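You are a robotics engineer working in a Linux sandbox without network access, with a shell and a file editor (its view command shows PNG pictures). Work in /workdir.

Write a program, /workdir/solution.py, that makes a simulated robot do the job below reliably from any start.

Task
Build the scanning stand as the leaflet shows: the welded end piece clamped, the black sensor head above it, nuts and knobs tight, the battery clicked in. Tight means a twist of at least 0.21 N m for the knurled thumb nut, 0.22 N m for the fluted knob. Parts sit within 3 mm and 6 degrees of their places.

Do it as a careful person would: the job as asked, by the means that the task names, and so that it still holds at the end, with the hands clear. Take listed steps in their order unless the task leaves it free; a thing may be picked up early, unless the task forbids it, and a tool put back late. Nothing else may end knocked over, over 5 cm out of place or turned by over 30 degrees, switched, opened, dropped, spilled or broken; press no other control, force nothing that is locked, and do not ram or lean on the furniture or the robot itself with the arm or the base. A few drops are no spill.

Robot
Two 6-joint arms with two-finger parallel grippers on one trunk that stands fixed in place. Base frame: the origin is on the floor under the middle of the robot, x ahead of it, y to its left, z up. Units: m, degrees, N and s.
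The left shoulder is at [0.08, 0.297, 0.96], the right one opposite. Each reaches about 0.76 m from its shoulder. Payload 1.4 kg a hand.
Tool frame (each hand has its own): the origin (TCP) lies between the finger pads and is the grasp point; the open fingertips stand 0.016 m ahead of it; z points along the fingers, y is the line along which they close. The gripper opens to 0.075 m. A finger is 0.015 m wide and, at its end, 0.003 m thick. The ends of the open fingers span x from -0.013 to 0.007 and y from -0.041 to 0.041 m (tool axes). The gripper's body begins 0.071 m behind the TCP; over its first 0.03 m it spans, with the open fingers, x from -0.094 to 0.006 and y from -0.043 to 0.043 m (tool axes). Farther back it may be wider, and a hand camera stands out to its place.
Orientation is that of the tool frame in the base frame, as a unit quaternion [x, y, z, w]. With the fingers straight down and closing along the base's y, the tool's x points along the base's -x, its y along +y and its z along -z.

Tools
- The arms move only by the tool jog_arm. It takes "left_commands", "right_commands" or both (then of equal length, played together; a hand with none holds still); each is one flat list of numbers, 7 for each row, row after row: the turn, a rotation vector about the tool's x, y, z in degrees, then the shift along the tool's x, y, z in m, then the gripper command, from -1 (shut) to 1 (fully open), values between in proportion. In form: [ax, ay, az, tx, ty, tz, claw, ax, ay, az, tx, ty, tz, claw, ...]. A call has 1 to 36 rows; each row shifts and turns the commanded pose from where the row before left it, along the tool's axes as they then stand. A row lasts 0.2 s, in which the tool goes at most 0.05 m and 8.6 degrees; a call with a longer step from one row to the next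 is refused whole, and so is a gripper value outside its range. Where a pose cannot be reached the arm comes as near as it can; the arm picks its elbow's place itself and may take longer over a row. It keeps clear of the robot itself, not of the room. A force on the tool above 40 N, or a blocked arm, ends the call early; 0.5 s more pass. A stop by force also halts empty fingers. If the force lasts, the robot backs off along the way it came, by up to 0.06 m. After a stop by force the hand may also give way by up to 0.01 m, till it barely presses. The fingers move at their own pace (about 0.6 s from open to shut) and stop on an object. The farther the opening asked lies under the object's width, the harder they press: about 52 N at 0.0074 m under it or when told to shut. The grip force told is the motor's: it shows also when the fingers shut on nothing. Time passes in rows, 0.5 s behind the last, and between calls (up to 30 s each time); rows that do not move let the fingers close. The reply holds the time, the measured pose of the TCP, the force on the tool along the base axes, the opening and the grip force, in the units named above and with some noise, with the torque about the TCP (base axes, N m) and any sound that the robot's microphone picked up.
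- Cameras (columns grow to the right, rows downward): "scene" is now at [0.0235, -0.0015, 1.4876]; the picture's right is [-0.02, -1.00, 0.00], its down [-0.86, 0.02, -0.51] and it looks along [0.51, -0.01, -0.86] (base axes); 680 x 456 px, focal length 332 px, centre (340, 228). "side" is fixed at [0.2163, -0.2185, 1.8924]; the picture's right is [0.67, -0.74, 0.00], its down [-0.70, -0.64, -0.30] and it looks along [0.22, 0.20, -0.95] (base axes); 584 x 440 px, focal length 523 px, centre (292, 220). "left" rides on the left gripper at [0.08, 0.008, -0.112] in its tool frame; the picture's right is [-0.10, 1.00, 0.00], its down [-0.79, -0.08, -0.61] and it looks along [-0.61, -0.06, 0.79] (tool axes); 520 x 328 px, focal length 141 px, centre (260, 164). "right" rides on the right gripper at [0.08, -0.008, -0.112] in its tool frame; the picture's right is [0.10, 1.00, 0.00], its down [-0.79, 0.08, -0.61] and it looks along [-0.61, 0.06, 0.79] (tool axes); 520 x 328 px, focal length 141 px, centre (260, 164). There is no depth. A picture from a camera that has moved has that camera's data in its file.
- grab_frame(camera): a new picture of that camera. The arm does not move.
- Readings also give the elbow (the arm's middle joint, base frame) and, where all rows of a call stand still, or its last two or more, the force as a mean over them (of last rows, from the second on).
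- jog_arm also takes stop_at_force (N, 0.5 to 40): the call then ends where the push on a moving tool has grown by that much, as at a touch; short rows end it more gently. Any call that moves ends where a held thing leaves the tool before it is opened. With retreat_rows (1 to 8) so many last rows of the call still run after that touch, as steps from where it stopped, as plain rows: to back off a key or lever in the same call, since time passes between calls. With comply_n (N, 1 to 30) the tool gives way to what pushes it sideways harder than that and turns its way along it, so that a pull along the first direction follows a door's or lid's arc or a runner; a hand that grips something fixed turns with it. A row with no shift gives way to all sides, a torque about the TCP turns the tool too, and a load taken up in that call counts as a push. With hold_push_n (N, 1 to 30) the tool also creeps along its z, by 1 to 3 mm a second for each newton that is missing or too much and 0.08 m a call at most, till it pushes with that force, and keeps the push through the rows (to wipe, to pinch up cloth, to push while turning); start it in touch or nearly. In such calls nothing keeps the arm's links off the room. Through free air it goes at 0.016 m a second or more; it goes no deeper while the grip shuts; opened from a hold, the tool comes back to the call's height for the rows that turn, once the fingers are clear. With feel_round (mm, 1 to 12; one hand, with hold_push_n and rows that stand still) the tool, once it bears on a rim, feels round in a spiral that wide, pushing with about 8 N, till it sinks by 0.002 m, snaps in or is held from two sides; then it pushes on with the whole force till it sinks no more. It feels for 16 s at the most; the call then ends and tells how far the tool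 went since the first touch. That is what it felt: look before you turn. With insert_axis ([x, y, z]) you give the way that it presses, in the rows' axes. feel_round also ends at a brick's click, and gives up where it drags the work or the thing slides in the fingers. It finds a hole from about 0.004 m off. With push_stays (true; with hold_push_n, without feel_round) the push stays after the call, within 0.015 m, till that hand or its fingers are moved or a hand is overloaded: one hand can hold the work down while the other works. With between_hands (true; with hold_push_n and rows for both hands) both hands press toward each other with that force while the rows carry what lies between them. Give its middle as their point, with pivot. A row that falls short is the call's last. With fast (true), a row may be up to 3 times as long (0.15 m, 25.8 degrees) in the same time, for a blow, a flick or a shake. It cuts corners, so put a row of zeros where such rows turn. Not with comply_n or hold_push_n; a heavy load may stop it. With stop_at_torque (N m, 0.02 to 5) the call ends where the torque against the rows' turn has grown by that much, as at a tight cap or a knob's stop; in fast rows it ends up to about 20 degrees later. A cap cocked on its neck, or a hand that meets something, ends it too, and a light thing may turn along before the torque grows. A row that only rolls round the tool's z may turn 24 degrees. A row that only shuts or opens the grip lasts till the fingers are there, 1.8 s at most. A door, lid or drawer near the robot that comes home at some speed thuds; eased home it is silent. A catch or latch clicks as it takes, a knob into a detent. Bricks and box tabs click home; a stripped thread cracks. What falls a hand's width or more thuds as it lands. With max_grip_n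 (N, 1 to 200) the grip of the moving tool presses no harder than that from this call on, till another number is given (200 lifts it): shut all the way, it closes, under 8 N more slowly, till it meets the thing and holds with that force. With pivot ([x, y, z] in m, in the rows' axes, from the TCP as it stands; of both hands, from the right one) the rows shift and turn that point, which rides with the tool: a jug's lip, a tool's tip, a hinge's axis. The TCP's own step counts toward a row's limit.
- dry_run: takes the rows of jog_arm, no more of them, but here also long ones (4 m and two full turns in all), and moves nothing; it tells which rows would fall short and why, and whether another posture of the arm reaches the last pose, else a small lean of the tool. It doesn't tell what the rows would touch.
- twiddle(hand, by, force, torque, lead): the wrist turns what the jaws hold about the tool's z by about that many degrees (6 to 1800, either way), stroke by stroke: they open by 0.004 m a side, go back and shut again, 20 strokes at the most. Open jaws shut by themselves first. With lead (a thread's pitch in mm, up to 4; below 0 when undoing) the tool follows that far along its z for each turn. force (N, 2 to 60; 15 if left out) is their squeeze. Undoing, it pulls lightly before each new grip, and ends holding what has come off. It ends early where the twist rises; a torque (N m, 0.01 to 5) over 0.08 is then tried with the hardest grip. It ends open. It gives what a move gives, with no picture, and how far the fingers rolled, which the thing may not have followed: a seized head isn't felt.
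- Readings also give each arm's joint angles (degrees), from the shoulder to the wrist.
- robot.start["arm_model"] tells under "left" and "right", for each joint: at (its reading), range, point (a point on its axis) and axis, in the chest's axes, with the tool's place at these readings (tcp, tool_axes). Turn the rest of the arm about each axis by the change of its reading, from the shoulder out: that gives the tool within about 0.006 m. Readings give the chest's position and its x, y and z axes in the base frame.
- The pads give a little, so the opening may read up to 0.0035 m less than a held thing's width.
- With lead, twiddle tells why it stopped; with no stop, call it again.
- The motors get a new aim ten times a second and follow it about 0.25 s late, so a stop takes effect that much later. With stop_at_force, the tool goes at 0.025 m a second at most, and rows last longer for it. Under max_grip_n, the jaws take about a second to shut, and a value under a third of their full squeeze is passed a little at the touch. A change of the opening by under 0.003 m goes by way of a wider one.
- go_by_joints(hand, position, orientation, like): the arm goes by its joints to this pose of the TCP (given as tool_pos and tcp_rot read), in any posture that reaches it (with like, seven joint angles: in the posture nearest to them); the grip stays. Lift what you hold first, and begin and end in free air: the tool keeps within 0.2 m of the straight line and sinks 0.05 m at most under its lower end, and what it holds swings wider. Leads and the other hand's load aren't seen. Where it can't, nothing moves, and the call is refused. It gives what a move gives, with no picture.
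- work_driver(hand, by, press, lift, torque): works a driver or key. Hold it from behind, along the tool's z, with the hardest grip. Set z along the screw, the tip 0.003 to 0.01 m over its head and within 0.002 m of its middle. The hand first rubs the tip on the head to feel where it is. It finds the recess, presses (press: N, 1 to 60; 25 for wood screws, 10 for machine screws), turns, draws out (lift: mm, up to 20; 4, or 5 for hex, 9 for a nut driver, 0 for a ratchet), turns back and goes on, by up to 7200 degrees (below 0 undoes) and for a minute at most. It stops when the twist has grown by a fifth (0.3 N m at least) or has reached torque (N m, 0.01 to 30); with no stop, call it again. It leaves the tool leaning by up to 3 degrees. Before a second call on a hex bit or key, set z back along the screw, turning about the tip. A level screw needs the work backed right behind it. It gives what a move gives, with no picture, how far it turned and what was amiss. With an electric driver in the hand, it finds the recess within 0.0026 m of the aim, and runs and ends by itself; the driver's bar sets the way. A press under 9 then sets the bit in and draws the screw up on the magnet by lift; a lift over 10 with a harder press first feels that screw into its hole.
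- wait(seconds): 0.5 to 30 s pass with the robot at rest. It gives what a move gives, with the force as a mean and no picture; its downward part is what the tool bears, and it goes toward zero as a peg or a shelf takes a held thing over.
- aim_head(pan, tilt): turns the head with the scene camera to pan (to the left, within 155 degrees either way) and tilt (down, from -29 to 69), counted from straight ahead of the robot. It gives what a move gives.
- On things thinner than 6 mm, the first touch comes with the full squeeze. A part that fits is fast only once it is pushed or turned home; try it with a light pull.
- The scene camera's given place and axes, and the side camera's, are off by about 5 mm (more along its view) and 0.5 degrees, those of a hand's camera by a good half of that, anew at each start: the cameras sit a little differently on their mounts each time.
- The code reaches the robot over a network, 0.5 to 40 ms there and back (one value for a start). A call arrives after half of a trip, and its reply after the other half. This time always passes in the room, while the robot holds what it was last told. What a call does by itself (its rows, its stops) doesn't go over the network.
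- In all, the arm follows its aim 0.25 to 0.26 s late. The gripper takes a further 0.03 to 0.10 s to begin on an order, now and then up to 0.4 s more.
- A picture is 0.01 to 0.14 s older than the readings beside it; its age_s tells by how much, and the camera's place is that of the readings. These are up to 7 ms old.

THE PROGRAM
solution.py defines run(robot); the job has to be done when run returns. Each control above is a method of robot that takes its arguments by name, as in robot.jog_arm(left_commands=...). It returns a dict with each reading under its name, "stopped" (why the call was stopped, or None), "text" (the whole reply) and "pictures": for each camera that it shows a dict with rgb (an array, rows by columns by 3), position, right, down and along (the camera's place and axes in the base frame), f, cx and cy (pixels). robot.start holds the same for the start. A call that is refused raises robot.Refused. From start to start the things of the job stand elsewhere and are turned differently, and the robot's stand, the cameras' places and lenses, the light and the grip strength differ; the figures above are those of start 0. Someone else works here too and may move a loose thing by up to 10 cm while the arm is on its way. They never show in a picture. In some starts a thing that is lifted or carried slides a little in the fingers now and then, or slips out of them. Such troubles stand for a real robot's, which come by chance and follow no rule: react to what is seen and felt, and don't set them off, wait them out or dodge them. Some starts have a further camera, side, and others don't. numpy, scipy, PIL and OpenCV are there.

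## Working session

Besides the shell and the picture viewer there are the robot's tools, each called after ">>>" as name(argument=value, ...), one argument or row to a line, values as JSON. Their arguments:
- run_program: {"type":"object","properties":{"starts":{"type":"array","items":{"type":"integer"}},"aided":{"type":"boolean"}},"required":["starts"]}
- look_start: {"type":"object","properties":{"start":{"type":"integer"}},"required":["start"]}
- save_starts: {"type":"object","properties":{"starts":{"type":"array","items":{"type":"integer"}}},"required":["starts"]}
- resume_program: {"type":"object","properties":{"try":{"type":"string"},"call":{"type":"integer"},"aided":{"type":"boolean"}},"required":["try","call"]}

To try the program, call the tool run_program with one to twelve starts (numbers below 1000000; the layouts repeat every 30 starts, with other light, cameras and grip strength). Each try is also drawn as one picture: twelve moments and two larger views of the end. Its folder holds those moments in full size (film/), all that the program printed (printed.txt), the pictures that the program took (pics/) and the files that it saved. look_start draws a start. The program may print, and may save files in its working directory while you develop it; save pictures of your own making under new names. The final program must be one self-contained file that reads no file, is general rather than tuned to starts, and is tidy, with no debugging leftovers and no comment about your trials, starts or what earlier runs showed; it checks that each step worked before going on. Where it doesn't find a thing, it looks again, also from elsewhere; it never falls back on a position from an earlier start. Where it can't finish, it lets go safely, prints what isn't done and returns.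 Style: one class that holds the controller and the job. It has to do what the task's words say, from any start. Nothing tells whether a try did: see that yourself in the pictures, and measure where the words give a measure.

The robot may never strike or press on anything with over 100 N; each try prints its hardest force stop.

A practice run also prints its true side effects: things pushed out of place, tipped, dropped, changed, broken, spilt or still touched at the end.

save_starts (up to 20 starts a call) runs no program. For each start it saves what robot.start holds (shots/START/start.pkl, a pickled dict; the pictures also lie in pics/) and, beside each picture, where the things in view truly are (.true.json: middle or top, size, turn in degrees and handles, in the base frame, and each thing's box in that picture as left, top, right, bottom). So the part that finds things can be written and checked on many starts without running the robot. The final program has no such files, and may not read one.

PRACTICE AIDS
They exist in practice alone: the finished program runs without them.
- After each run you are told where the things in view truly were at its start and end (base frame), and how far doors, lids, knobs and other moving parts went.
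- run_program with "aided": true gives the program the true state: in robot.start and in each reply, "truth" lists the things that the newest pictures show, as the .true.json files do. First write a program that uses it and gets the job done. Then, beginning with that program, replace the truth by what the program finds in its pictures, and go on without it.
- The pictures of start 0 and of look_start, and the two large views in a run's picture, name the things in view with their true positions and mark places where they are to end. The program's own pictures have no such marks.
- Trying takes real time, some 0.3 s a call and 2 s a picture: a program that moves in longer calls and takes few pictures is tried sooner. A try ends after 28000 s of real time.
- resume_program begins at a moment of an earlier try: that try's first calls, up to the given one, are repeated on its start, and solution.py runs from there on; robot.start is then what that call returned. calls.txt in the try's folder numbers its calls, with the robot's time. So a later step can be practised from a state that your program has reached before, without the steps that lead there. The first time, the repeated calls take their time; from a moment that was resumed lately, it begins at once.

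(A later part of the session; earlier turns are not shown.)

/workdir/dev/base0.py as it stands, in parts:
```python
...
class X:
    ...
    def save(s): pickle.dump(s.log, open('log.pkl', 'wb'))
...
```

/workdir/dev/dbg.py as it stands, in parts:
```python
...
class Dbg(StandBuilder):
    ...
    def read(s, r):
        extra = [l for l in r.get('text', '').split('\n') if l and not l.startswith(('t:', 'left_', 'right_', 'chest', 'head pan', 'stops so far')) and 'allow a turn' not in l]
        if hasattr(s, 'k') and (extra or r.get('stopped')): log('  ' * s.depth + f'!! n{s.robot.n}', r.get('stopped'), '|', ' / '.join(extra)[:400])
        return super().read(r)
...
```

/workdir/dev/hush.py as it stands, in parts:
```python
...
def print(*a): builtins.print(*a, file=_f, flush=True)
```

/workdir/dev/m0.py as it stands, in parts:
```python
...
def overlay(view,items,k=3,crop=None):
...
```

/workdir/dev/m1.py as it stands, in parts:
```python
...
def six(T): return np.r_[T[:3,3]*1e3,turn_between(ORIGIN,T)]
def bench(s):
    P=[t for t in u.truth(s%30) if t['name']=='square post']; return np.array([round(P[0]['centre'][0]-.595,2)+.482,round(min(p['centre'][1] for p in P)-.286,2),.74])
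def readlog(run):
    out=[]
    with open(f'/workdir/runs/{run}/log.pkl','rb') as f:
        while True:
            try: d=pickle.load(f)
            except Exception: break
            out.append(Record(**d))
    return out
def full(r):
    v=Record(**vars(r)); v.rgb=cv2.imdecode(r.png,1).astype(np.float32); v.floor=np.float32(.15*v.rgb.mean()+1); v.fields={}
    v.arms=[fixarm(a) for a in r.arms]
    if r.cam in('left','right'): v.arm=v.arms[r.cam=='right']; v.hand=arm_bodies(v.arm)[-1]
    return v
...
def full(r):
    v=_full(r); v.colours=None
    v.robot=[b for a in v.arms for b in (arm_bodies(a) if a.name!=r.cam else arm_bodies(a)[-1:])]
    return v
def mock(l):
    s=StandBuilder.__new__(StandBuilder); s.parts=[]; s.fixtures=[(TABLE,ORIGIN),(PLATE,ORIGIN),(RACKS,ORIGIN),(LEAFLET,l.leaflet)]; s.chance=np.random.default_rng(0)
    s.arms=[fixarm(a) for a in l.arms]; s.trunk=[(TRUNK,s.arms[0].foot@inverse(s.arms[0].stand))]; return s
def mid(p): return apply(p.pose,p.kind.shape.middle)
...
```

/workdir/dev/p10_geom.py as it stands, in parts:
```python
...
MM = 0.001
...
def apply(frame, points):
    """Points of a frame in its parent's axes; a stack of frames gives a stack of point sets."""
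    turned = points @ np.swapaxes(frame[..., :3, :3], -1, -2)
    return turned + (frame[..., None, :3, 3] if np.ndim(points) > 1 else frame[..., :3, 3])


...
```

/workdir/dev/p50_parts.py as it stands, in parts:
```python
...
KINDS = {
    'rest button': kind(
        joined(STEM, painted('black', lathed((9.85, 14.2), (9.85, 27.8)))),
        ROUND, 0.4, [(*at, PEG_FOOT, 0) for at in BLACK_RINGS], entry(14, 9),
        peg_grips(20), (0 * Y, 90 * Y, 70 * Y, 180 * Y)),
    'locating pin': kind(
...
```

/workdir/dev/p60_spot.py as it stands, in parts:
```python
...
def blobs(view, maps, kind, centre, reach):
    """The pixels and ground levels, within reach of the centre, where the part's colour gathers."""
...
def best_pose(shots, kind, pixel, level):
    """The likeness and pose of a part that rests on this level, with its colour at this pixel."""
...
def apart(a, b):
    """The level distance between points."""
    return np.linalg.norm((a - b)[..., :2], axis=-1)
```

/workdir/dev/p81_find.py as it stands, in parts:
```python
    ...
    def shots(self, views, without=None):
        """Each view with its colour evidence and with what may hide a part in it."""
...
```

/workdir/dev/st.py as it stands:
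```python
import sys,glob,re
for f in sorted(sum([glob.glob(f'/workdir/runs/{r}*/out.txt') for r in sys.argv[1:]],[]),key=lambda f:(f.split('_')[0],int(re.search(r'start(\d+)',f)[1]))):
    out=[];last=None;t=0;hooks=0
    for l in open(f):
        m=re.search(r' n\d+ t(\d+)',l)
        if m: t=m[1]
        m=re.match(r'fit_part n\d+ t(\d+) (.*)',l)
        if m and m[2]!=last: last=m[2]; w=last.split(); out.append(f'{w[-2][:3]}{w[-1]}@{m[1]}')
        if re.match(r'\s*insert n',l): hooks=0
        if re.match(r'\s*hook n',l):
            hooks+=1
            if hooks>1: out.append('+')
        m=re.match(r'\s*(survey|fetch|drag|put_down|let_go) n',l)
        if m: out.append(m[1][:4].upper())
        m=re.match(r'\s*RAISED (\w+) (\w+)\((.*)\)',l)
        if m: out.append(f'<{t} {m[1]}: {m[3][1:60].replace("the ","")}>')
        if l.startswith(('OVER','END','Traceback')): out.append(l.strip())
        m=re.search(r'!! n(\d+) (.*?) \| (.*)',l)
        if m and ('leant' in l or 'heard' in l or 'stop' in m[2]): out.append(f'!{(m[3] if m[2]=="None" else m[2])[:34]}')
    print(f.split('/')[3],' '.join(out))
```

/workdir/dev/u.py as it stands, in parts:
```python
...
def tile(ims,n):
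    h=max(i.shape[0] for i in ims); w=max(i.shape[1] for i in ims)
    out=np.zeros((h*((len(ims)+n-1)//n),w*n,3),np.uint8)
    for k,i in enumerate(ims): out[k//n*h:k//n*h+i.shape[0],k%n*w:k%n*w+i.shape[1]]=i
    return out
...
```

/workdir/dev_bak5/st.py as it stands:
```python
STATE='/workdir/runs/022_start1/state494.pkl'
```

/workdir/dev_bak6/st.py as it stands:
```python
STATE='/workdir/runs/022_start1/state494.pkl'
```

```bash
cd /workdir; cat dev/an34.py; cat dev/an28.py; cat dev/an42.py
```

```text
exec(open('m1.py').read())
L=readlog(sys.argv[1]); name=[n for n in KINDS if sys.argv[2] in n][0]; K=KINDS[name]; z,h=int(sys.argv[3]),int(sys.argv[4])
ims=[]
for k in map(int,sys.argv[5:]):
    l=L[k]; v=full(l); F=min([p[1] for p in l.parts if p[0]==name],key=lambda F:np.linalg.norm(F[:3,3]-v.arm.tool[:3,3]))
    ims.append(overlay(v,[(K.shape,F,v.robot)],z,(apply(F,K.shape.middle),h)))
u.save('a',u.tile(ims,1200//(2*h)))
from m1 import *
LAY=pickle.load(open('lay.pkl','rb'))
def layout(s,c=0,k=0):
    b=ideal(s,c,k); b.fixtures[3]=(LEAFLET,LAY[s%30][0])
    for t in truths([Record(truth=u.truth(s%30))],s):
        K=KINDS[t['name']]; F=pose(t['c'],(t['yaw']+180*('clamp' in t['name']))*Z)@spin(Y,t['tilt'])@pose(-K.shape.middle); b.parts.append(Record(name=t['name'],kind=K,pose=F,seat=None))
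        low=apply(F,K.shape.points)[:,2].min()
        if abs(low)<.003 or low<0: F[2,3]-=low
    if s>=30:
        r=np.random.default_rng(s)
        for a in b.arms: a.errors[OFFSET]=r.normal(size=6)*(.4,.4,.4,0,1.5,0)+r.choice(SIDES,6)*r.uniform(.5,1,6)*(0,0,0,3,0,5); a.errors[SHORT]=r.uniform(.001,.006); b.locate(a)
    return b
def tag(st,K):
    return st.arm.name[0]+('' if any(st.grip is g for g in K.grips) else f'<c{st.grip.cost:.1f} roll{90-angle((st.start@st.grip.tool)[:3,1],Z):.0f} b{posture(st.arm,st.start@st.grip.tool)[2]-STRAIGHT:.0f}>')
def fake(b,out):
    def pick(p,m): out.append(p.name.split()[-1][:3]+'-'+tag(m,p.kind)); p.pose=m.end
    def drag(p,m): out.append("drag%s"%((m.end-m.start)[:2,3]*1e3).round().tolist()); p.pose=m.end
    b.pick=pick; b.place=lambda m:0; b.drag=drag; b.inspect=lambda p:p
def one(b,p,i,out):
    K=p.kind; goal=Record(pose=shifted(K.seats[i],K.thread*Z),depth=K.depth,seat=i,cost=0)
    if b.handiness(p,goal.pose)>99: return out.append('XSEAT '+p.name)
    for k in range(12):
        st=b.plan(p,goal)
        try: b.pick(p,st) if st else b.fetch(p)
        except RuntimeError as e: return out.append('X%s %s'%((mid(p)*1e3).round().tolist(),str(e)[-9:]))
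        if st and st.seat is not None: return
    out.append('XLOOP')
if __name__=='__main__':
  for s in map(int,sys.argv[1:]):
    b=layout(s,0,.003); out=[]; t0=time.time(); fake(b,out)
    for p in b.loose():
        if b.threatened(p):
            out.append('EARLY')
            try: b.fetch(p)
            except RuntimeError: out.append('X '+p.name)
    for n,K in KINDS.items():
        for i,F in enumerate(K.seats):
            if not b.loose(n): b.parts.append(Record(name=n,kind=K,pose=F,seat=i)); continue
            p=min(b.loose(n),key=lambda p:apart(mid(p),F[:3,3])); k=len(out); one(b,p,i,out)
            if len(out)<=k+2 and all(len(o)==5 for o in out[k:]): del out[k:]
            p.pose,p.seat=F,i
    print(s,f'{time.time()-t0:.0f}s',*out,flush=True)
exec(open('m1.py').read())
run=sys.argv[1]; s=int(run.split('start')[1]); P=np.array(eval(sys.argv[2]))-bench(s)
L=readlog(run); ims=[]
for k,l in enumerate(L):
    loc=apply(inverse(l.pose),P)
    if l.cam=='scene' and k==0 or np.linalg.norm(loc)<.3 and loc[2]>.1 and abs(loc[1]/loc[2])<1.0 and k>14:
        v=full(l); im=overlay(v,[],6 if l.cam=='scene' else 3,(P,120)); cv2.putText(im,str(k),(5,20),0,.7,(255,0,255),2); cv2.circle(im,(120,120),30,(255,0,255)); ims.append(im)
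u.save('a',u.tile(ims[:15],5))
```

```bash
cd /workdir/dev; python3 st.py 030; grep -n "RAISED" /workdir/runs/030_start{10,13,19}/out.txt | cut -c1-170 | sed 's/.workdir.runs.//' | head -40
```

```text
030_start1 pos0@125 pos1@178 bri0@234 kno0@297 kno1@556 hea0@857 bat0@919 + + + + + !heard: snap END 1139.0
030_start8 SURV but0@152 but1@205 <205 inspect: rest button is not where it was'> SURV but2@340 pin0@388 pin1@444 pie0@514 cla0@570 + cla1@683 nut0@738 nut1@970 OVER 1194.0
030_start9 pos0@124 SURV pos1@182 bri0@239 kno0@314 + kno1@608 !heard: thud <653 confirm: fluted knob does not sit in its place'> <675 inspect: fluted knob is not where it was'> SURV !stopped in row 21 (left hand): the !stopped (left hand): the held thin !stopped in row 21 (left hand): the hea0@1048 OVER 1105.9
030_start10 SURV but0@151 but1@204 but2@248 <273 fit_part: left arm does not reach so far'> PUT_ + <339 inspect: rest button is not where it was'> SURV <436 confirm: no hand can look there'> pin0@501 pin1@555 !stopped in row 8 (right hand): the <643 fit_part: locating pin slipped out of fingers'> SURV <668 inspect: locating pin is not where it was'> <668 survey: a locating pin is nowhere to be seen'> SURV <900 inspect: locating pin is not where it was'> <900 survey: a locating pin is nowhere to be seen'> OVER 1107.7
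030_start12 pos0@120 pos1@179 bri0@257 kno0@324 FETC FETC kno1@740 hea0@1052 OVER 1118.0
030_start13 SURV <121 inspect: rest button is not where it was'> but0@167 but1@219 but2@277 <290 pick: rest button slipped out of fingers'> SURV FETC FETC <392 fetch: square post cannot be set down here'> PUT_ + + + + + <548 insert: square post does not go into its seat'> PUT_ <566 put_down: left arm does not reach so far'> PUT_ <569 put_down: left arm does not reach so far'> LET_ !stopped in row 3 (left hand): the  FETC pin0@744 pin1@806 pie0@852 cla0@904 cla1@1000 <1185 confirm: no hand can look there'> OVER 1193.5
030_start15 pos0@129 pos1@206 bri0@262 kno0@322 kno1@642 hea0@988 OVER 1101.9
030_start19 SURV FETC but0@222 FETC FETC <279 inspect: rest button is not where it was'> SURV FETC FETC <502 track: rest button has been moved'> SURV but1@656 but2@703 pin0@808 <826 pick: left arm does not reach so far'> <854 pick: left arm does not reach so far'> FETC DRAG <913 inspect: locating pin is not where it was'> FETC DRAG <981 inspect: locating pin is not where it was'> FETC FETC FETC OVER 1238.4
030_start24 SURV but0@195 but1@242 FETC FETC FETC DRAG <380 inspect: rest button is not where it was'> SURV FETC but2@530 pin0@578 SURV FETC pin1@768 + + pie0@887 cla0@945 cla1@1037 FETC OVER 1141.1
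030_start28 but0@128 but1@177 + but2@255 pin0@315 pin1@361 pie0@408 cla0@499 cla1@592 nut0@648 !stopped in row 24 (right hand): th !stopped in row 23 (right hand): th nut1@893 OVER 1124.8
030_start10/out.txt:127:  RAISED fit_part RuntimeError('the left arm does not reach so far') 
030_start10/out.txt:193:    RAISED inspect LookupError('the rest button is not where it was') 
030_start10/out.txt:237:    RAISED confirm LookupError('no hand can look there') 
030_start10/out.txt:356:  RAISED fit_part RuntimeError('the locating pin slipped out of the fingers') 
030_start10/out.txt:367:      RAISED inspect LookupError('the locating pin is not where it was') 
030_start10/out.txt:396:    RAISED survey LookupError('a locating pin is nowhere to be seen') 
030_start10/out.txt:407:      RAISED inspect LookupError('the locating pin is not where it was') 
030_start10/out.txt:434:    RAISED survey LookupError('a locating pin is nowhere to be seen') 
030_start13/out.txt:24:    RAISED inspect LookupError('the rest button is not where it was') 
030_start13/out.txt:142:    RAISED pick RuntimeError('the rest button slipped out of the fingers') 
030_start13/out.txt:185:      RAISED fetch RuntimeError('the square post cannot be set down here') 
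030_start13/out.txt:344:      RAISED insert RuntimeError('the square post does not go into its seat') 
030_start13/out.txt:349:    RAISED put_down RuntimeError('the left arm does not reach so far') 
030_start13/out.txt:354:    RAISED put_down RuntimeError('the left arm does not reach so far') 
030_start13/out.txt:753:    RAISED confirm LookupError('no hand can look there') 
030_start19/out.txt:74:        RAISED inspect LookupError('the rest button is not where it was') 
030_start19/out.txt:148:    RAISED track RuntimeError('the rest button has been moved') 
030_start19/out.txt:338:    RAISED pick RuntimeError('the left arm does not reach so far') 
030_start19/out.txt:352:    RAISED pick RuntimeError('the left arm does not reach so far') 
030_start19/out.txt:371:    RAISED inspect LookupError('the locating pin is not where it was') 
030_start19/out.txt:390:    RAISED inspect LookupError('the locating pin is not where it was') 
```

```bash
cd /workdir/dev; cat > ll.sh <<'E'
# ll.sh RUN first last [exclude]
sed -n "$2,$3p" /workdir/runs/$1/out.txt | grep -v "${4:-^$}" | grep -v "^  File\|^ *[~^][~^]\|weight\|inspect ->" | sed 's/\.0\b//g; s/\([^ ]\)  */\1 /g; s/\[ /[/g; s/-0\([] ]\)/0\1/g' | cut -c1-${W:-170}
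E
sh ll.sh 030_start10 105 135 " b \["; echo; sh ll.sh 030_start19 325 353 " b \["
```

```text
  release n138 t243 left
  confirm n141 t246 left rest button
    look#37 l [0.2 0.7 0.3 0 0 0]
    sitting rest button True score 1.07 found 0.86/28 [-0.2 0.1 -0.8 0.7 -0.3 0] true-mine [0 0 0.1] yaw -65
CHECKPOINT 143 real 215 cpu 41
fit_part n143 t248 rest button 2
  inspect n143 t248 rest button
    look#38 l [-0.3 0.9 -0.3 0 0 0]
    look#39 l [0 -0.5 0.4 0.1 0.1 -0.1]
    measured rest button [-195.7 291.3 0.4 4.7 -2.7 -24] 2.7 true-mine [-0.4 -1.3 -0.3] yaw -23
  plan n149 t258 rest button target[-27 0 8 0 0 0] seat 2
    plan -> left grip[-3.9 0 33.7 0 162 0] -> [-27 0 8 0 0 -45] seat 2 c0 q[-40.8 64.4 -37.2 -44.5 -2.3 -3.8]
  pick n149 t258 rest button left grip[-3.9 0 33.7 0 162 0] -> [-27 0 8 0 0 -45] seat 2 c0 q[-40.8 64.4 -37.2 -44.5 -2.3 -3.8]
    look#40 l [-0.2 0.1 -0.1 -0.1 0 -0.2]
    track -> found 0.87/78 amt [-0.2 -0.4 -0.7 0 0.2 0]
    look#41 l [0.4 0.4 0.1 -0.1 0 0.1]
    track -> found 0.90/82 amt [-0.3 -0.5 -0.9 0 0.2 0]
  place n158 t273 gap 18.6 force [0 -1.3 -2] hold err [-0.6 0 -0.1 0 -0.1 0]
  look#42 l [-0.1 -0.6 0.4 -0.1 0 -0.2]
  hold found 0.96/47 amt [-0.8 -0.3 0 -0.8 0] > [-168 285 17.1 -2.2 -3 -69.3] -2
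  RAISED fit_part RuntimeError('the left arm does not reach so far') 
recover n160 t274 
  put_down n161 t276 left
    place n161 t276 gap 18.6 force [-0.8 -0.9 -2.6] hold err [0.2 -0.2 2 0 -7.8 0]
    look#43 l [0.2 -0.3 0.2 -0.1 0 -0.2]
    hold found 0.89/47 amt [0 -0.2 0.1 -0.2 0] > [-131.9 285.7 48.6 -3.4 -2.2 -24.2] -2.6
    look#44 l [1.9 1.5 -0.2 0 -0.2 0.2]
    hold found 1.00/49 amt [-0.6 -0.1 0.1 1.4 0] > [-1.9 -2.2 29.8 2.6 -0.4 0.2] 0
    insert n165 t281 left [-62 0 8 0 0 -90]

fit_part n387 t808 locating pin 0
  inspect n387 t808 locating pin
    look#92 l [-0.3 -0.7 -0.1 0 -0.1 -0.1]
    look#93 l
    measured locating pin [163.1 248.9 0.8 0.3 -0.6 -1.2] 2.6 true-mine [0.1 -0.8 -0.3] yaw -25
  plan n395 t826 locating pin target[-27 -50 8 0 0 0] seat 0
    plan -> left grip[3.4 0 33.9 0 -153 0] -> [-62 0 8 0 0 -165] seat None c0 q[-60.4 61.2 -23.5 -44.8 25.4 -105.7]
  pick n395 t826 locating pin left grip[3.4 0 33.9 0 -153 0] -> [-62 0 8 0 0 -165] seat None c0 q[-60.4 61.2 -23.5 -44.8 25.4 -105.7]
    look#94 l
    track -> found 0.58/66 amt [0.9 0.1 0 0 -0.1 0]
    look#95 l
    track -> found 0.92/71 amt [0.4 -0.4 -0.2 -0.1 0.1 0]
    RAISED pick RuntimeError('the left arm does not reach so far') 
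recover n401 t839 
CHECKPOINT 405 real 877 cpu 274
fit_part n405 t844 locating pin 0
  inspect n405 t844 locating pin
    look#96 l [-0.4 -0.4 0.1 -0.1 0 0.1]
    look#97 l [0.2 -0.6 -0.3 0 0 -0.1]
    measured locating pin [162.9 248.2 0.8 -0.4 -0.2 2.2] 2.3 true-mine [0.2 -0.4 -0.3] yaw -25
  plan n411 t854 locating pin target[-27 -50 8 0 0 0] seat 0
    plan -> left grip[4.8 0 33.3 0 -144 0] -> [-62 0 8 0 0 -165] seat None c0 q[-62.7 62.1 -20.3 -50.3 34.4 -104.3]
  pick n411 t854 locating pin left grip[4.8 0 33.3 0 -144 0] -> [-62 0 8 0 0 -165] seat None c0 q[-62.7 62.1 -20.3 -50.3 34.4 -104.3]
    look#98 l
    track -> found 1.00/65 amt [1.3 -0.3 -0.2 0.1 0 0]
    RAISED pick RuntimeError('the left arm does not reach so far') 
recover n414 t862 
```

```bash
cd /workdir/dev; sh ll.sh 030_start13 128 200 " b \["; echo; sh ll.sh 030_start10 325 370 " b \["
```

```text
CHECKPOINT 166 real 233 cpu 38
fit_part n166 t277 rest button 2
  inspect n166 t277 rest button
    look#40 l [0.2 0 0.2 -0.1 0.1 0]
    look#41 l
    measured rest button [217.1 354.5 -0.3 0.6 0.1 -2.4] 2.7 true-mine [-0.2 -0.3 0.4] yaw 19
  plan n172 t290 rest button target[-27 0 8 0 0 0] seat 2
    plan -> left grip[-7.4 0 31 0 135 0] -> [-27 0 8 0 0 45] seat 2 c0 q[-48.3 62.6 -28.9 -29.4 44 94.8]
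  pick n172 t290 rest button left grip[-7.4 0 31 0 135 0] -> [-27 0 8 0 0 45] seat 2 c0 q[-48.3 62.6 -28.9 -29.4 44 94.8]
    look#42 l [0.4 0 -0.1 0 0 0.1]
    track -> found 0.94/88 amt [1 -1.3 0.6 -0.1 0.2 0]
    look#43 l
    track -> found 0.95/85 amt [-0.3 0.6 -0.7 0 0 0]
    RAISED pick RuntimeError('the rest button slipped out of the fingers') 
recover n180 t305 
CHECKPOINT 184 real 252 cpu 41
fit_part n184 t311 rest button 2
  survey n184 t311 rest button
    scene#44
    inspect n187 t319 rest button
      look#45 l
      look#46 l
      measured rest button [220.9 356.5 9.3 -36.7 84.9 36.5] 2.3 true-mine [-0.4 -0.7 0.8] yaw -43
  inspect n193 t334 rest button
    look#47 l
    look#48 l
    measured rest button [219.5 355.1 10.8 -36.4 84 36.7] 2.2 true-mine [0.9 0.7 -0.9] yaw -43
  plan n199 t344 rest button target[-27 0 8 0 0 0] seat 2
  fetch n199 t344 rest button
    lifting -> left grip[-6.4 10.1 12.1 71.8 38.5 26.1] -> [-8 443.1 9.9 95.4 -73.2 -119.3] seat None c3.4 q[22.3 58.3 -19.9 -32.3 8.6 50.8]
    lifting -> left grip[-10.7 0 -3 0 54 0] -> [-137 -218 9.9 23.5 87.8 -23.5] seat None c1.4 q[-65.2 65 -30.2 -64.7 18.9 30.4]
    obstacle -> square post
    inspect n199 t344 square post
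      look#49 l [0.3 0.5 0 -0.1 -0.1 0.1]
      look#50 l
      measured square post [113.6 349.3 3.2 -0.1 -0.1 -0.3] 2.7 true-mine [-0.4 0.6 0.3] yaw -90
    fetch n205 t373 square post 1
      lifting -> left grip[-0.9 0 99.5 0 153 0] -> [-185 540 0 0 0 135] seat None c0.1 q[40 23 20.6 -40.1 27.8 95.8]
      lifting -> left grip[-0.9 0 99.5 0 153 0] -> [10 255 0 0 0 0] seat None c0.1 q[-6.1 27.7 16.3 -69.5 2.7 5.6]
      pick n205 t373 square post left grip[-0.9 0 99.5 0 153 0] -> [-185 540 0 0 0 135] seat None c0.1 q[40 23 20.6 -40.1 27.8 95.8]
        look#51 l [0 0.2 0 0 0 0.1]
        track -> found 0.84/215 amt [0.1 0.1 -0.1 0.6 -0.2 0.4]
        look#52 l [-0.2 -0.2 -0.1 0.1 0 -0.1]
        track -> found 0.91/185 amt [0.1 0.2 0.7 0.2 -0.2 0.1]
      place n215 t392 gap 17.5 force [-0.4 0 -3.2] hold err [5 0 0.7 0 1.1 0]
      look#53 l [0.2 0.2 -0.1 0 -0.1 0.2]
      hold found 0.90/136 amt [0.1 -0.1 -0.9 -0.1 0.1] > [295.4 -190.1 41.1 -0.4 0.7 -134.1] -3.2
      look#54 l
      hold found 0.92/131 amt [-0.5 -0.3 0.3 0.9 -0.7] > [-0.8 -1.8 15.5 -1 -1 -0.1] 5
      RAISED fetch RuntimeError('the square post cannot be set down here') 
recover n223 t406 
  put_down n224 t408 left
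    place n224 t408 gap 17.3 force [-1 0.1 -3.4] hold err [4.4 -0.2 0.4 -0.4 2.6 -0.3]
    look#55 l
    hold found 0.85/133 amt [0 0 -0.4 0 -0.2] > [-186.7 390.6 23.1 0 -0.4 134.5] -3.4
    look#56 l [-0.3 0.3 0.2 -0.1 0 0]
    hold found 0.96/134 amt [0 0.1 0 0.6 0.3] > [2.9 -1.2 44.2 -0.1 0.7 -0.1] 8.2
    insert n228 t415 left [0 148 22 0 0 0]
      hook n228 t415 left [0 148 52 0 0 0]
        look#57 l [0.2 0 0.3 0.1 0 -0.1]
        hold found 0.94/133 amt [0 0 -0.1 -0.2 0.3] > [4.7 -0.6 44.5 -3.2 2.1 -0.1] 10.9

  plan n364 t567 locating pin target[-27 50 8 0 0 0] seat 1
    plan -> left grip[-14 0 3 0 90 0] -> [-54.7 137.8 29.9 90.7 52.4 -90.7] seat None c0 q[-35.7 48.1 -5.8 -41.5 -0.9 -84.4]
  pick n364 t567 locating pin left grip[-14 0 3 0 90 0] -> [-54.7 137.8 29.9 90.7 52.4 -90.7] seat None c0 q[-35.7 48.1 -5.8 -41.5 -0.9 -84.4]
    look#83 l [0.8 -0.8 -0.3 0 -0.3 0.1]
    track -> found 0.81/113 amt [0.5 0 -0.3 0 0.2 -0.2]
    look#84 l [0.4 0.9 -0.4 -0.2 0 0.2]
    track -> found 0.74/119 amt [0.3 0.1 -0.3 0 0.1 0.3]
  place n374 t593 gap 8.4 force [0.1 0.9 -2.6] hold err [-2.9 0 -0.2 0 -0.8 0]
  look#85 l [0.4 -0.2 0 0 0 0.1]
  hold found 0.83/24 amt [0.3 0 0 0.7 0] > [0.5 106.2 1.9 10.3 -15 119.3] -2.6
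  look#86 l [0.2 0.5 0 -0.1 0.1 0]
  hold found 0.77/26 amt [-0.9 -0.3 0 0.6 0] > [-2.9 2 8.9 1.3 -0.4 -0.1] 0.7
  release n381 t602 left
  inspect n384 t605 locating pin
    look#87 l [0 -0.3 -0.3 0 -0.1 0]
    look#88 l [0.4 0.4 0.5 0.1 0.1 0]
    measured locating pin [-56.6 140.9 29.7 90.5 52.1 -91.1] 1.6 true-mine [-0.1 -0.2 0.2] yaw -30
  plan n390 t611 locating pin target[-27 50 8 0 0 0] seat 1
    plan -> right grip[9.2 0 33.6 0 -135 0] -> [-65 45 22 0 0 135] seat None c0 q[59 67.5 -29.4 -24.7 -43.1 70.5]
  pick n390 t611 locating pin right grip[9.2 0 33.6 0 -135 0] -> [-65 45 22 0 0 135] seat None c0 q[59 67.5 -29.4 -24.7 -43.1 70.5]
    look#89 r [0.6 -0.1 -0.3 0 -0.1 0]
    track -> found 0.90/90 amt [0.2 0.3 0.1 -0.1 0.1 -0.1]
    look#90 r [-0.4 0.2 -0.1 -0.1 0.1 0]
    track -> found 0.88/77 amt [-0.1 0 -0.1 0.1 0 0]
  place n401 t643 gap 14.4 force [0.7 0.9 -2] hold err [0.4 0 -0.2 0 0.1 0]
  look#91 r [-0.2 -0.2 0 0.1 0 0]
  hold found 0.82/57 amt [-0.2 0.6 0.1 -0.4 0] > [8.7 94.3 31.4 95.4 12.1 -58.6] -2
  !! n404 stopped in row 8 (right hand): the held thing left the tool; the commanded pose is now the measured one | stopped in row 8 (right hand): the held thing left the
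  RAISED fit_part RuntimeError('the locating pin slipped out of the fingers') 
recover n404 t646 
CHECKPOINT 409 real 603 cpu 100
fit_part n409 t651 locating pin 1
  survey n409 t651 locating pin
    scene#92
    look#93 l [0.4 0.4 0.4 0.1 0.1 0.1]
    look#94 l [0.2 0.7 -0.1 0 0 0.1]
    inspect n418 t668 locating pin
      look#95 l [-0.4 -0.3 -0.2 -0.1 -0.1 0]
      look#96 l [0.3 0.2 0 0 0 0]
      RAISED inspect LookupError('the locating pin is not where it was') 
    look#97 l [0.1 0.4 0.5 0 0.1 -0.1]
    look#98 l [0.1 0 0.1 0 0 0.1]
    look#99 r [0 -0.2 -0.3 0 0.1 0]
```

```bash
cd /workdir/dev; rm -f ../v/*; python3 an34.py 030_start13 post 2 200 52 53 54 55 56 57; sh ll.sh 030_start13 183 186; sh ll.sh 030_start13 200 232
```

```text
      b [0 0 -1.5] > [-1.9 -0.2 15.3 0.3 0.2 -0.7] 7.3
      RAISED fetch RuntimeError('the square post cannot be set down here') 
recover n223 t406 
        b [0 0.5 -2.5] > [7.2 -1 44.2 -3 2.8 0] 4.3
        b [-0.1 1 -2.5] > [7.2 -1.1 44.5 -3.2 2.9 0] 5.2
        b [-0.1 1.5 -2.5] > [7.3 -0.6 44.5 -3.1 2.9 0] 6
        b [-0.1 2 -2.5] > [7.7 0.1 44.1 -3 2.9 0] 4.2
        b [-0.1 2.5 -2.5] > [7.7 0.6 44.1 -3 2.9 0] 6.3
        b [0 3 -2.5] > [7.9 1.3 44.3 -3 2.9 0] 6
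        b [0.1 3.5 -2.5] > [11.5 9.1 44.1 -2 2.4 0.8] 5.8
        hook -> False
      b [0 0 -2.5] > [10.7 7.5 44 -0.9 0.6 0.4] 8.4
      look#58 l [0.2 0.1 0.3 -0.1 0 0]
      hold found 0.96/135 amt [0.1 -0.2 0 0.5 -0.1] > [9.9 7.3 44.2 -1 1.1 0.4] 8.4
      hook n244 t430 left [-0.8 148.4 52 0 0 0]
        look#59 l [0.1 0.1 0.4 0 -0.1 0.1]
        hold found 0.93/134 amt [-0.1 0.2 0.2 0 -0.1] > [10.2 -6 44.8 -4.4 -5.5 -0.1] 8.4
        b [0 0 -2.5] > [11.6 -5 44.4 -3.5 -4.2 -0.1] 5.9
        b [-0.4 0.2 -2.5] > [11.2 -5.4 44.1 -3.4 -3.9 0] 5.5
        b [-0.9 0.5 -2.5] > [11.5 -5 44.3 -3.4 -4 0] 8.4
        b [-1.3 0.7 -2.5] > [11 -5.5 44.1 -3.3 -3.9 -0.1] 7.5
        b [-1.7 1 -2.5] > [10.8 -5.6 44.2 -3.4 -3.9 -0.1] 8.1
        b [-2.1 1.3 -2.5] > [10.7 -5.4 44.1 -3.4 -3.9 -0.1] 7.3
        b [-2.5 1.6 -2.5] > [10.2 -5.5 44 -3.4 -3.8 -0.2] 7.8
        b [-2.9 1.9 -2.5] > [9.7 -5.7 43.8 -3.3 -3.7 -0.2] 7.9
        b [-3.3 2.3 -2.5] > [9.5 -4.7 43.6 -3.2 -3.7 -0.1] 9.1
        b [-3.8 2.4 -2.5] > [7.9 -4.5 43.2 -3.2 -3.4 -0.2] 9.2
        hook -> True
      sink n258 t444 left [0 148 22 0 0 0]
        b [0 0 -3.5] > [11.8 -6.1 43.6 -1 -0.9 -0.2] 6.8
        b [-0.6 0.3 -3.5] > [11.8 -6.2 43.8 -0.6 -0.3 -0.1] 5.3
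        b [-1.2 0.7 -3.5] > [11.7 -6.1 43.8 -0.4 -0.3 -0.4] 7.4
        b [-1.9 1 -3.5] > [11.4 -5.4 43.6 -0.3 -0.2 -0.5] 8.7
        b [-2.5 1.2 -3.5] > [10.8 -5.5 43.5 -0.2 -0.1 -1.3] 8
        b [-2.6 1.4 -3.5] > [9.9 -4.1 43 -0.1 0.2 1.2] 7.6
```

View /workdir/v/a.png

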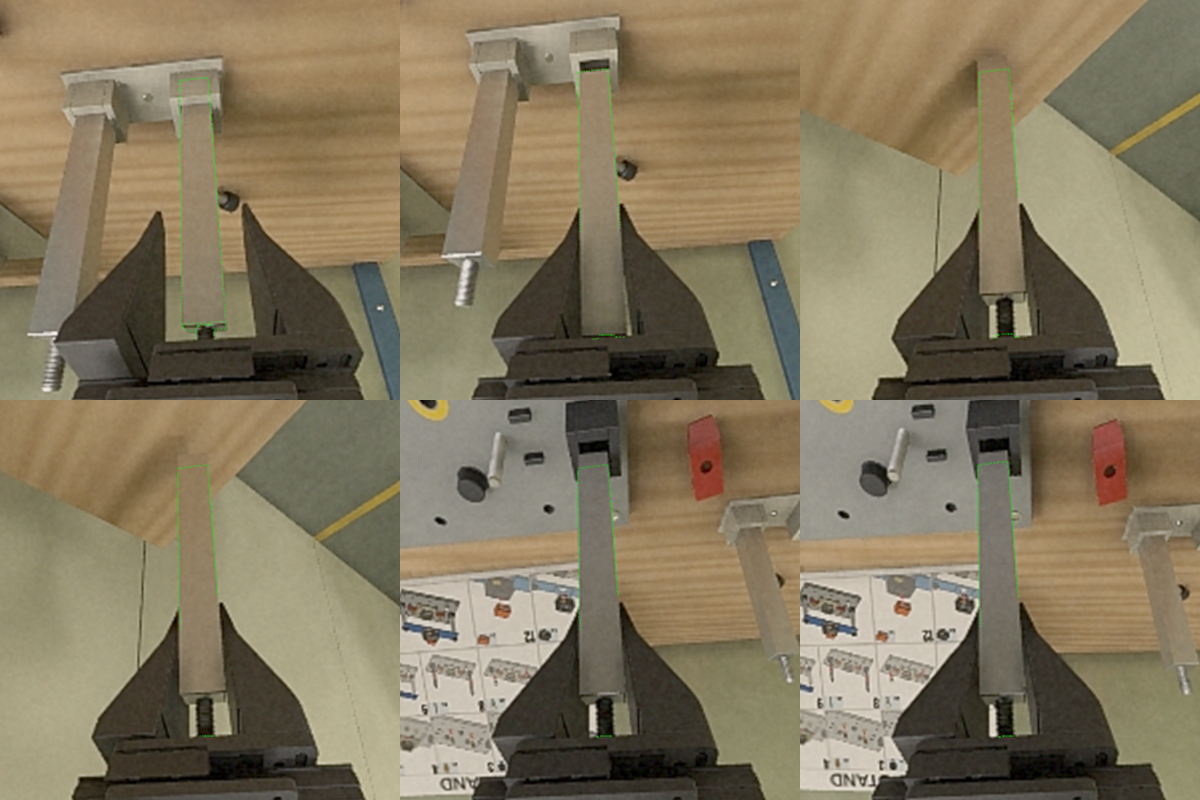

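```bash
cd /workdir/dev; rm -f ../v/*; cat > an50.py <<'E'
exec(open('m1.py').read())
run=sys.argv[1]; P=np.array(eval(sys.argv[2]))*MM; z=int(sys.argv[3])
L=readlog(run); ims=[]
for k in map(int,sys.argv[4:]):
    l=L[k]; v=full(l); im=overlay(v,[(KINDS[p[0]].shape,p[1],[]) for p in l.parts],z*2 if l.cam=='scene' else z,(P,150)); cv2.putText(im,str(k),(5,20),0,.7,(255,0,255),2); ims.append(im)
u.save('a',u.tile(ims,4))
E
python3 an50.py 030_start10 "[-74,82,30]" 3 92 93 94 95 96 97 98 91; python3 - <<'E'
exec(open('m1.py').read())
L=readlog('030_start10')
print([ (t['name'],(np.array(t['centre'])-bench(10))*1e3,t['yaw'],t['tilt']) for t in L[93].truth if 'pin' in t['name']])
E
```

```text
[('locating pin', array([-74.00,  82.00,  30.00]), 156.0, 90), ('locating pin', array([-27.00, -50.00,  28.00]), 10.0, 0)]
```

View /workdir/v/a.png

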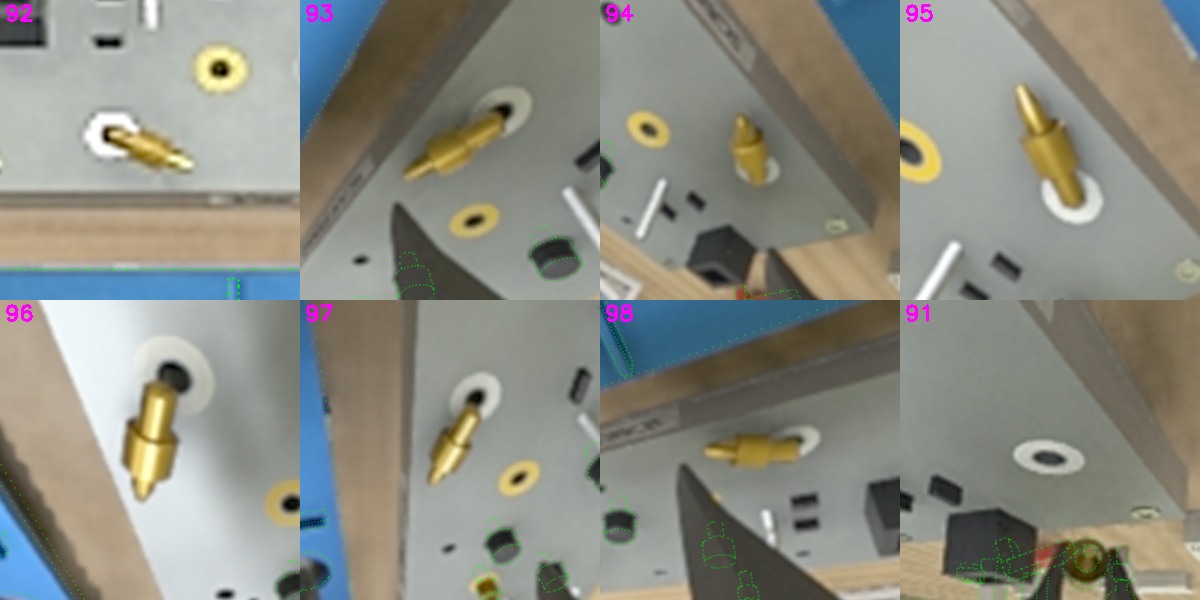

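```bash
cd /workdir/dev; rm -f ../v/*; cat > an51.py <<'E'
exec(open('m1.py').read())
run=sys.argv[1]; name=[n for n in KINDS if sys.argv[2] in n][0]; K=KINDS[name]; P=np.array(eval(sys.argv[3]))*MM; ks=list(map(int,sys.argv[4:]))
L=readlog(run); s=mock(L[ks[-1]]); s.parts=[Record(name=n,kind=KINDS[n],pose=F,seat=st,score=1) for n,F,st in L[ks[-1]].parts]
s.parts=[p for p in s.parts if apart(mid(p),P)>.03 or p.seat is not None]
V=[full(L[k]) for k in ks]; S=s.shots(V); ims=[]
for sh in [S]+[[x] for x in S]:
    print('shots',len(sh))
    for b in blobs(*sh[0][:2],K,P,.06)[:3]:
        sc,F=best_pose(sh,K,*b); print('  blob',b,'score %.2f'%sc,six(F),apply(F,K.shape.middle)*1e3)
        if len(sh)>1:
            for v in V: ims.append(overlay(v,[(K.shape,F,[])],4,(P,150)))
for v,m,_ in S:
    w=Record(**vars(v)); w.rgb=np.repeat(((m[K.colour]+1)*127)[...,None],3,2); ims.append(overlay(w,[],4,(P,150)))
u.save('a',u.tile(ims,4))
E
python3 an51.py 030_start10 pin "[-74,82,30]" 95 96
```

```text
shots 2
  blob (array([ 221.44,   91.79]), 0) score -0.49 [-68.85  84.08  -0.64   0.05   0.02  -0.02] [-68.84  84.06  19.86]
  blob (array([ 221.37,   91.61]), 0.022) score 0.42 [-65.37 100.71  29.47  86.79  55.87 -86.89] [-73.85  82.05  29.50]
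shots 1
  blob (array([ 221.44,   91.79]), 0) score -0.07 [-68.77  83.70   0.07  -0.03   0.07  -0.06] [-68.75  83.71  20.57]
  blob (array([ 221.37,   91.61]), 0.022) score 0.44 [-64.44 101.44  28.72  86.99  55.19 -87.67] [-73.16  82.90  28.89]
shots 1
  blob (array([ 189.95,   99.14]), 0) score 0.22 [-76.13  76.16  -0.02   0.13  -0.14  -0.08] [-76.18  76.12  20.48]
  blob (array([ 189.51,   99.29]), 0.022) score 0.50 [-71.14  92.75  21.79  -0.03  -0.04  -3.43] [-71.15  92.76  42.29]
```

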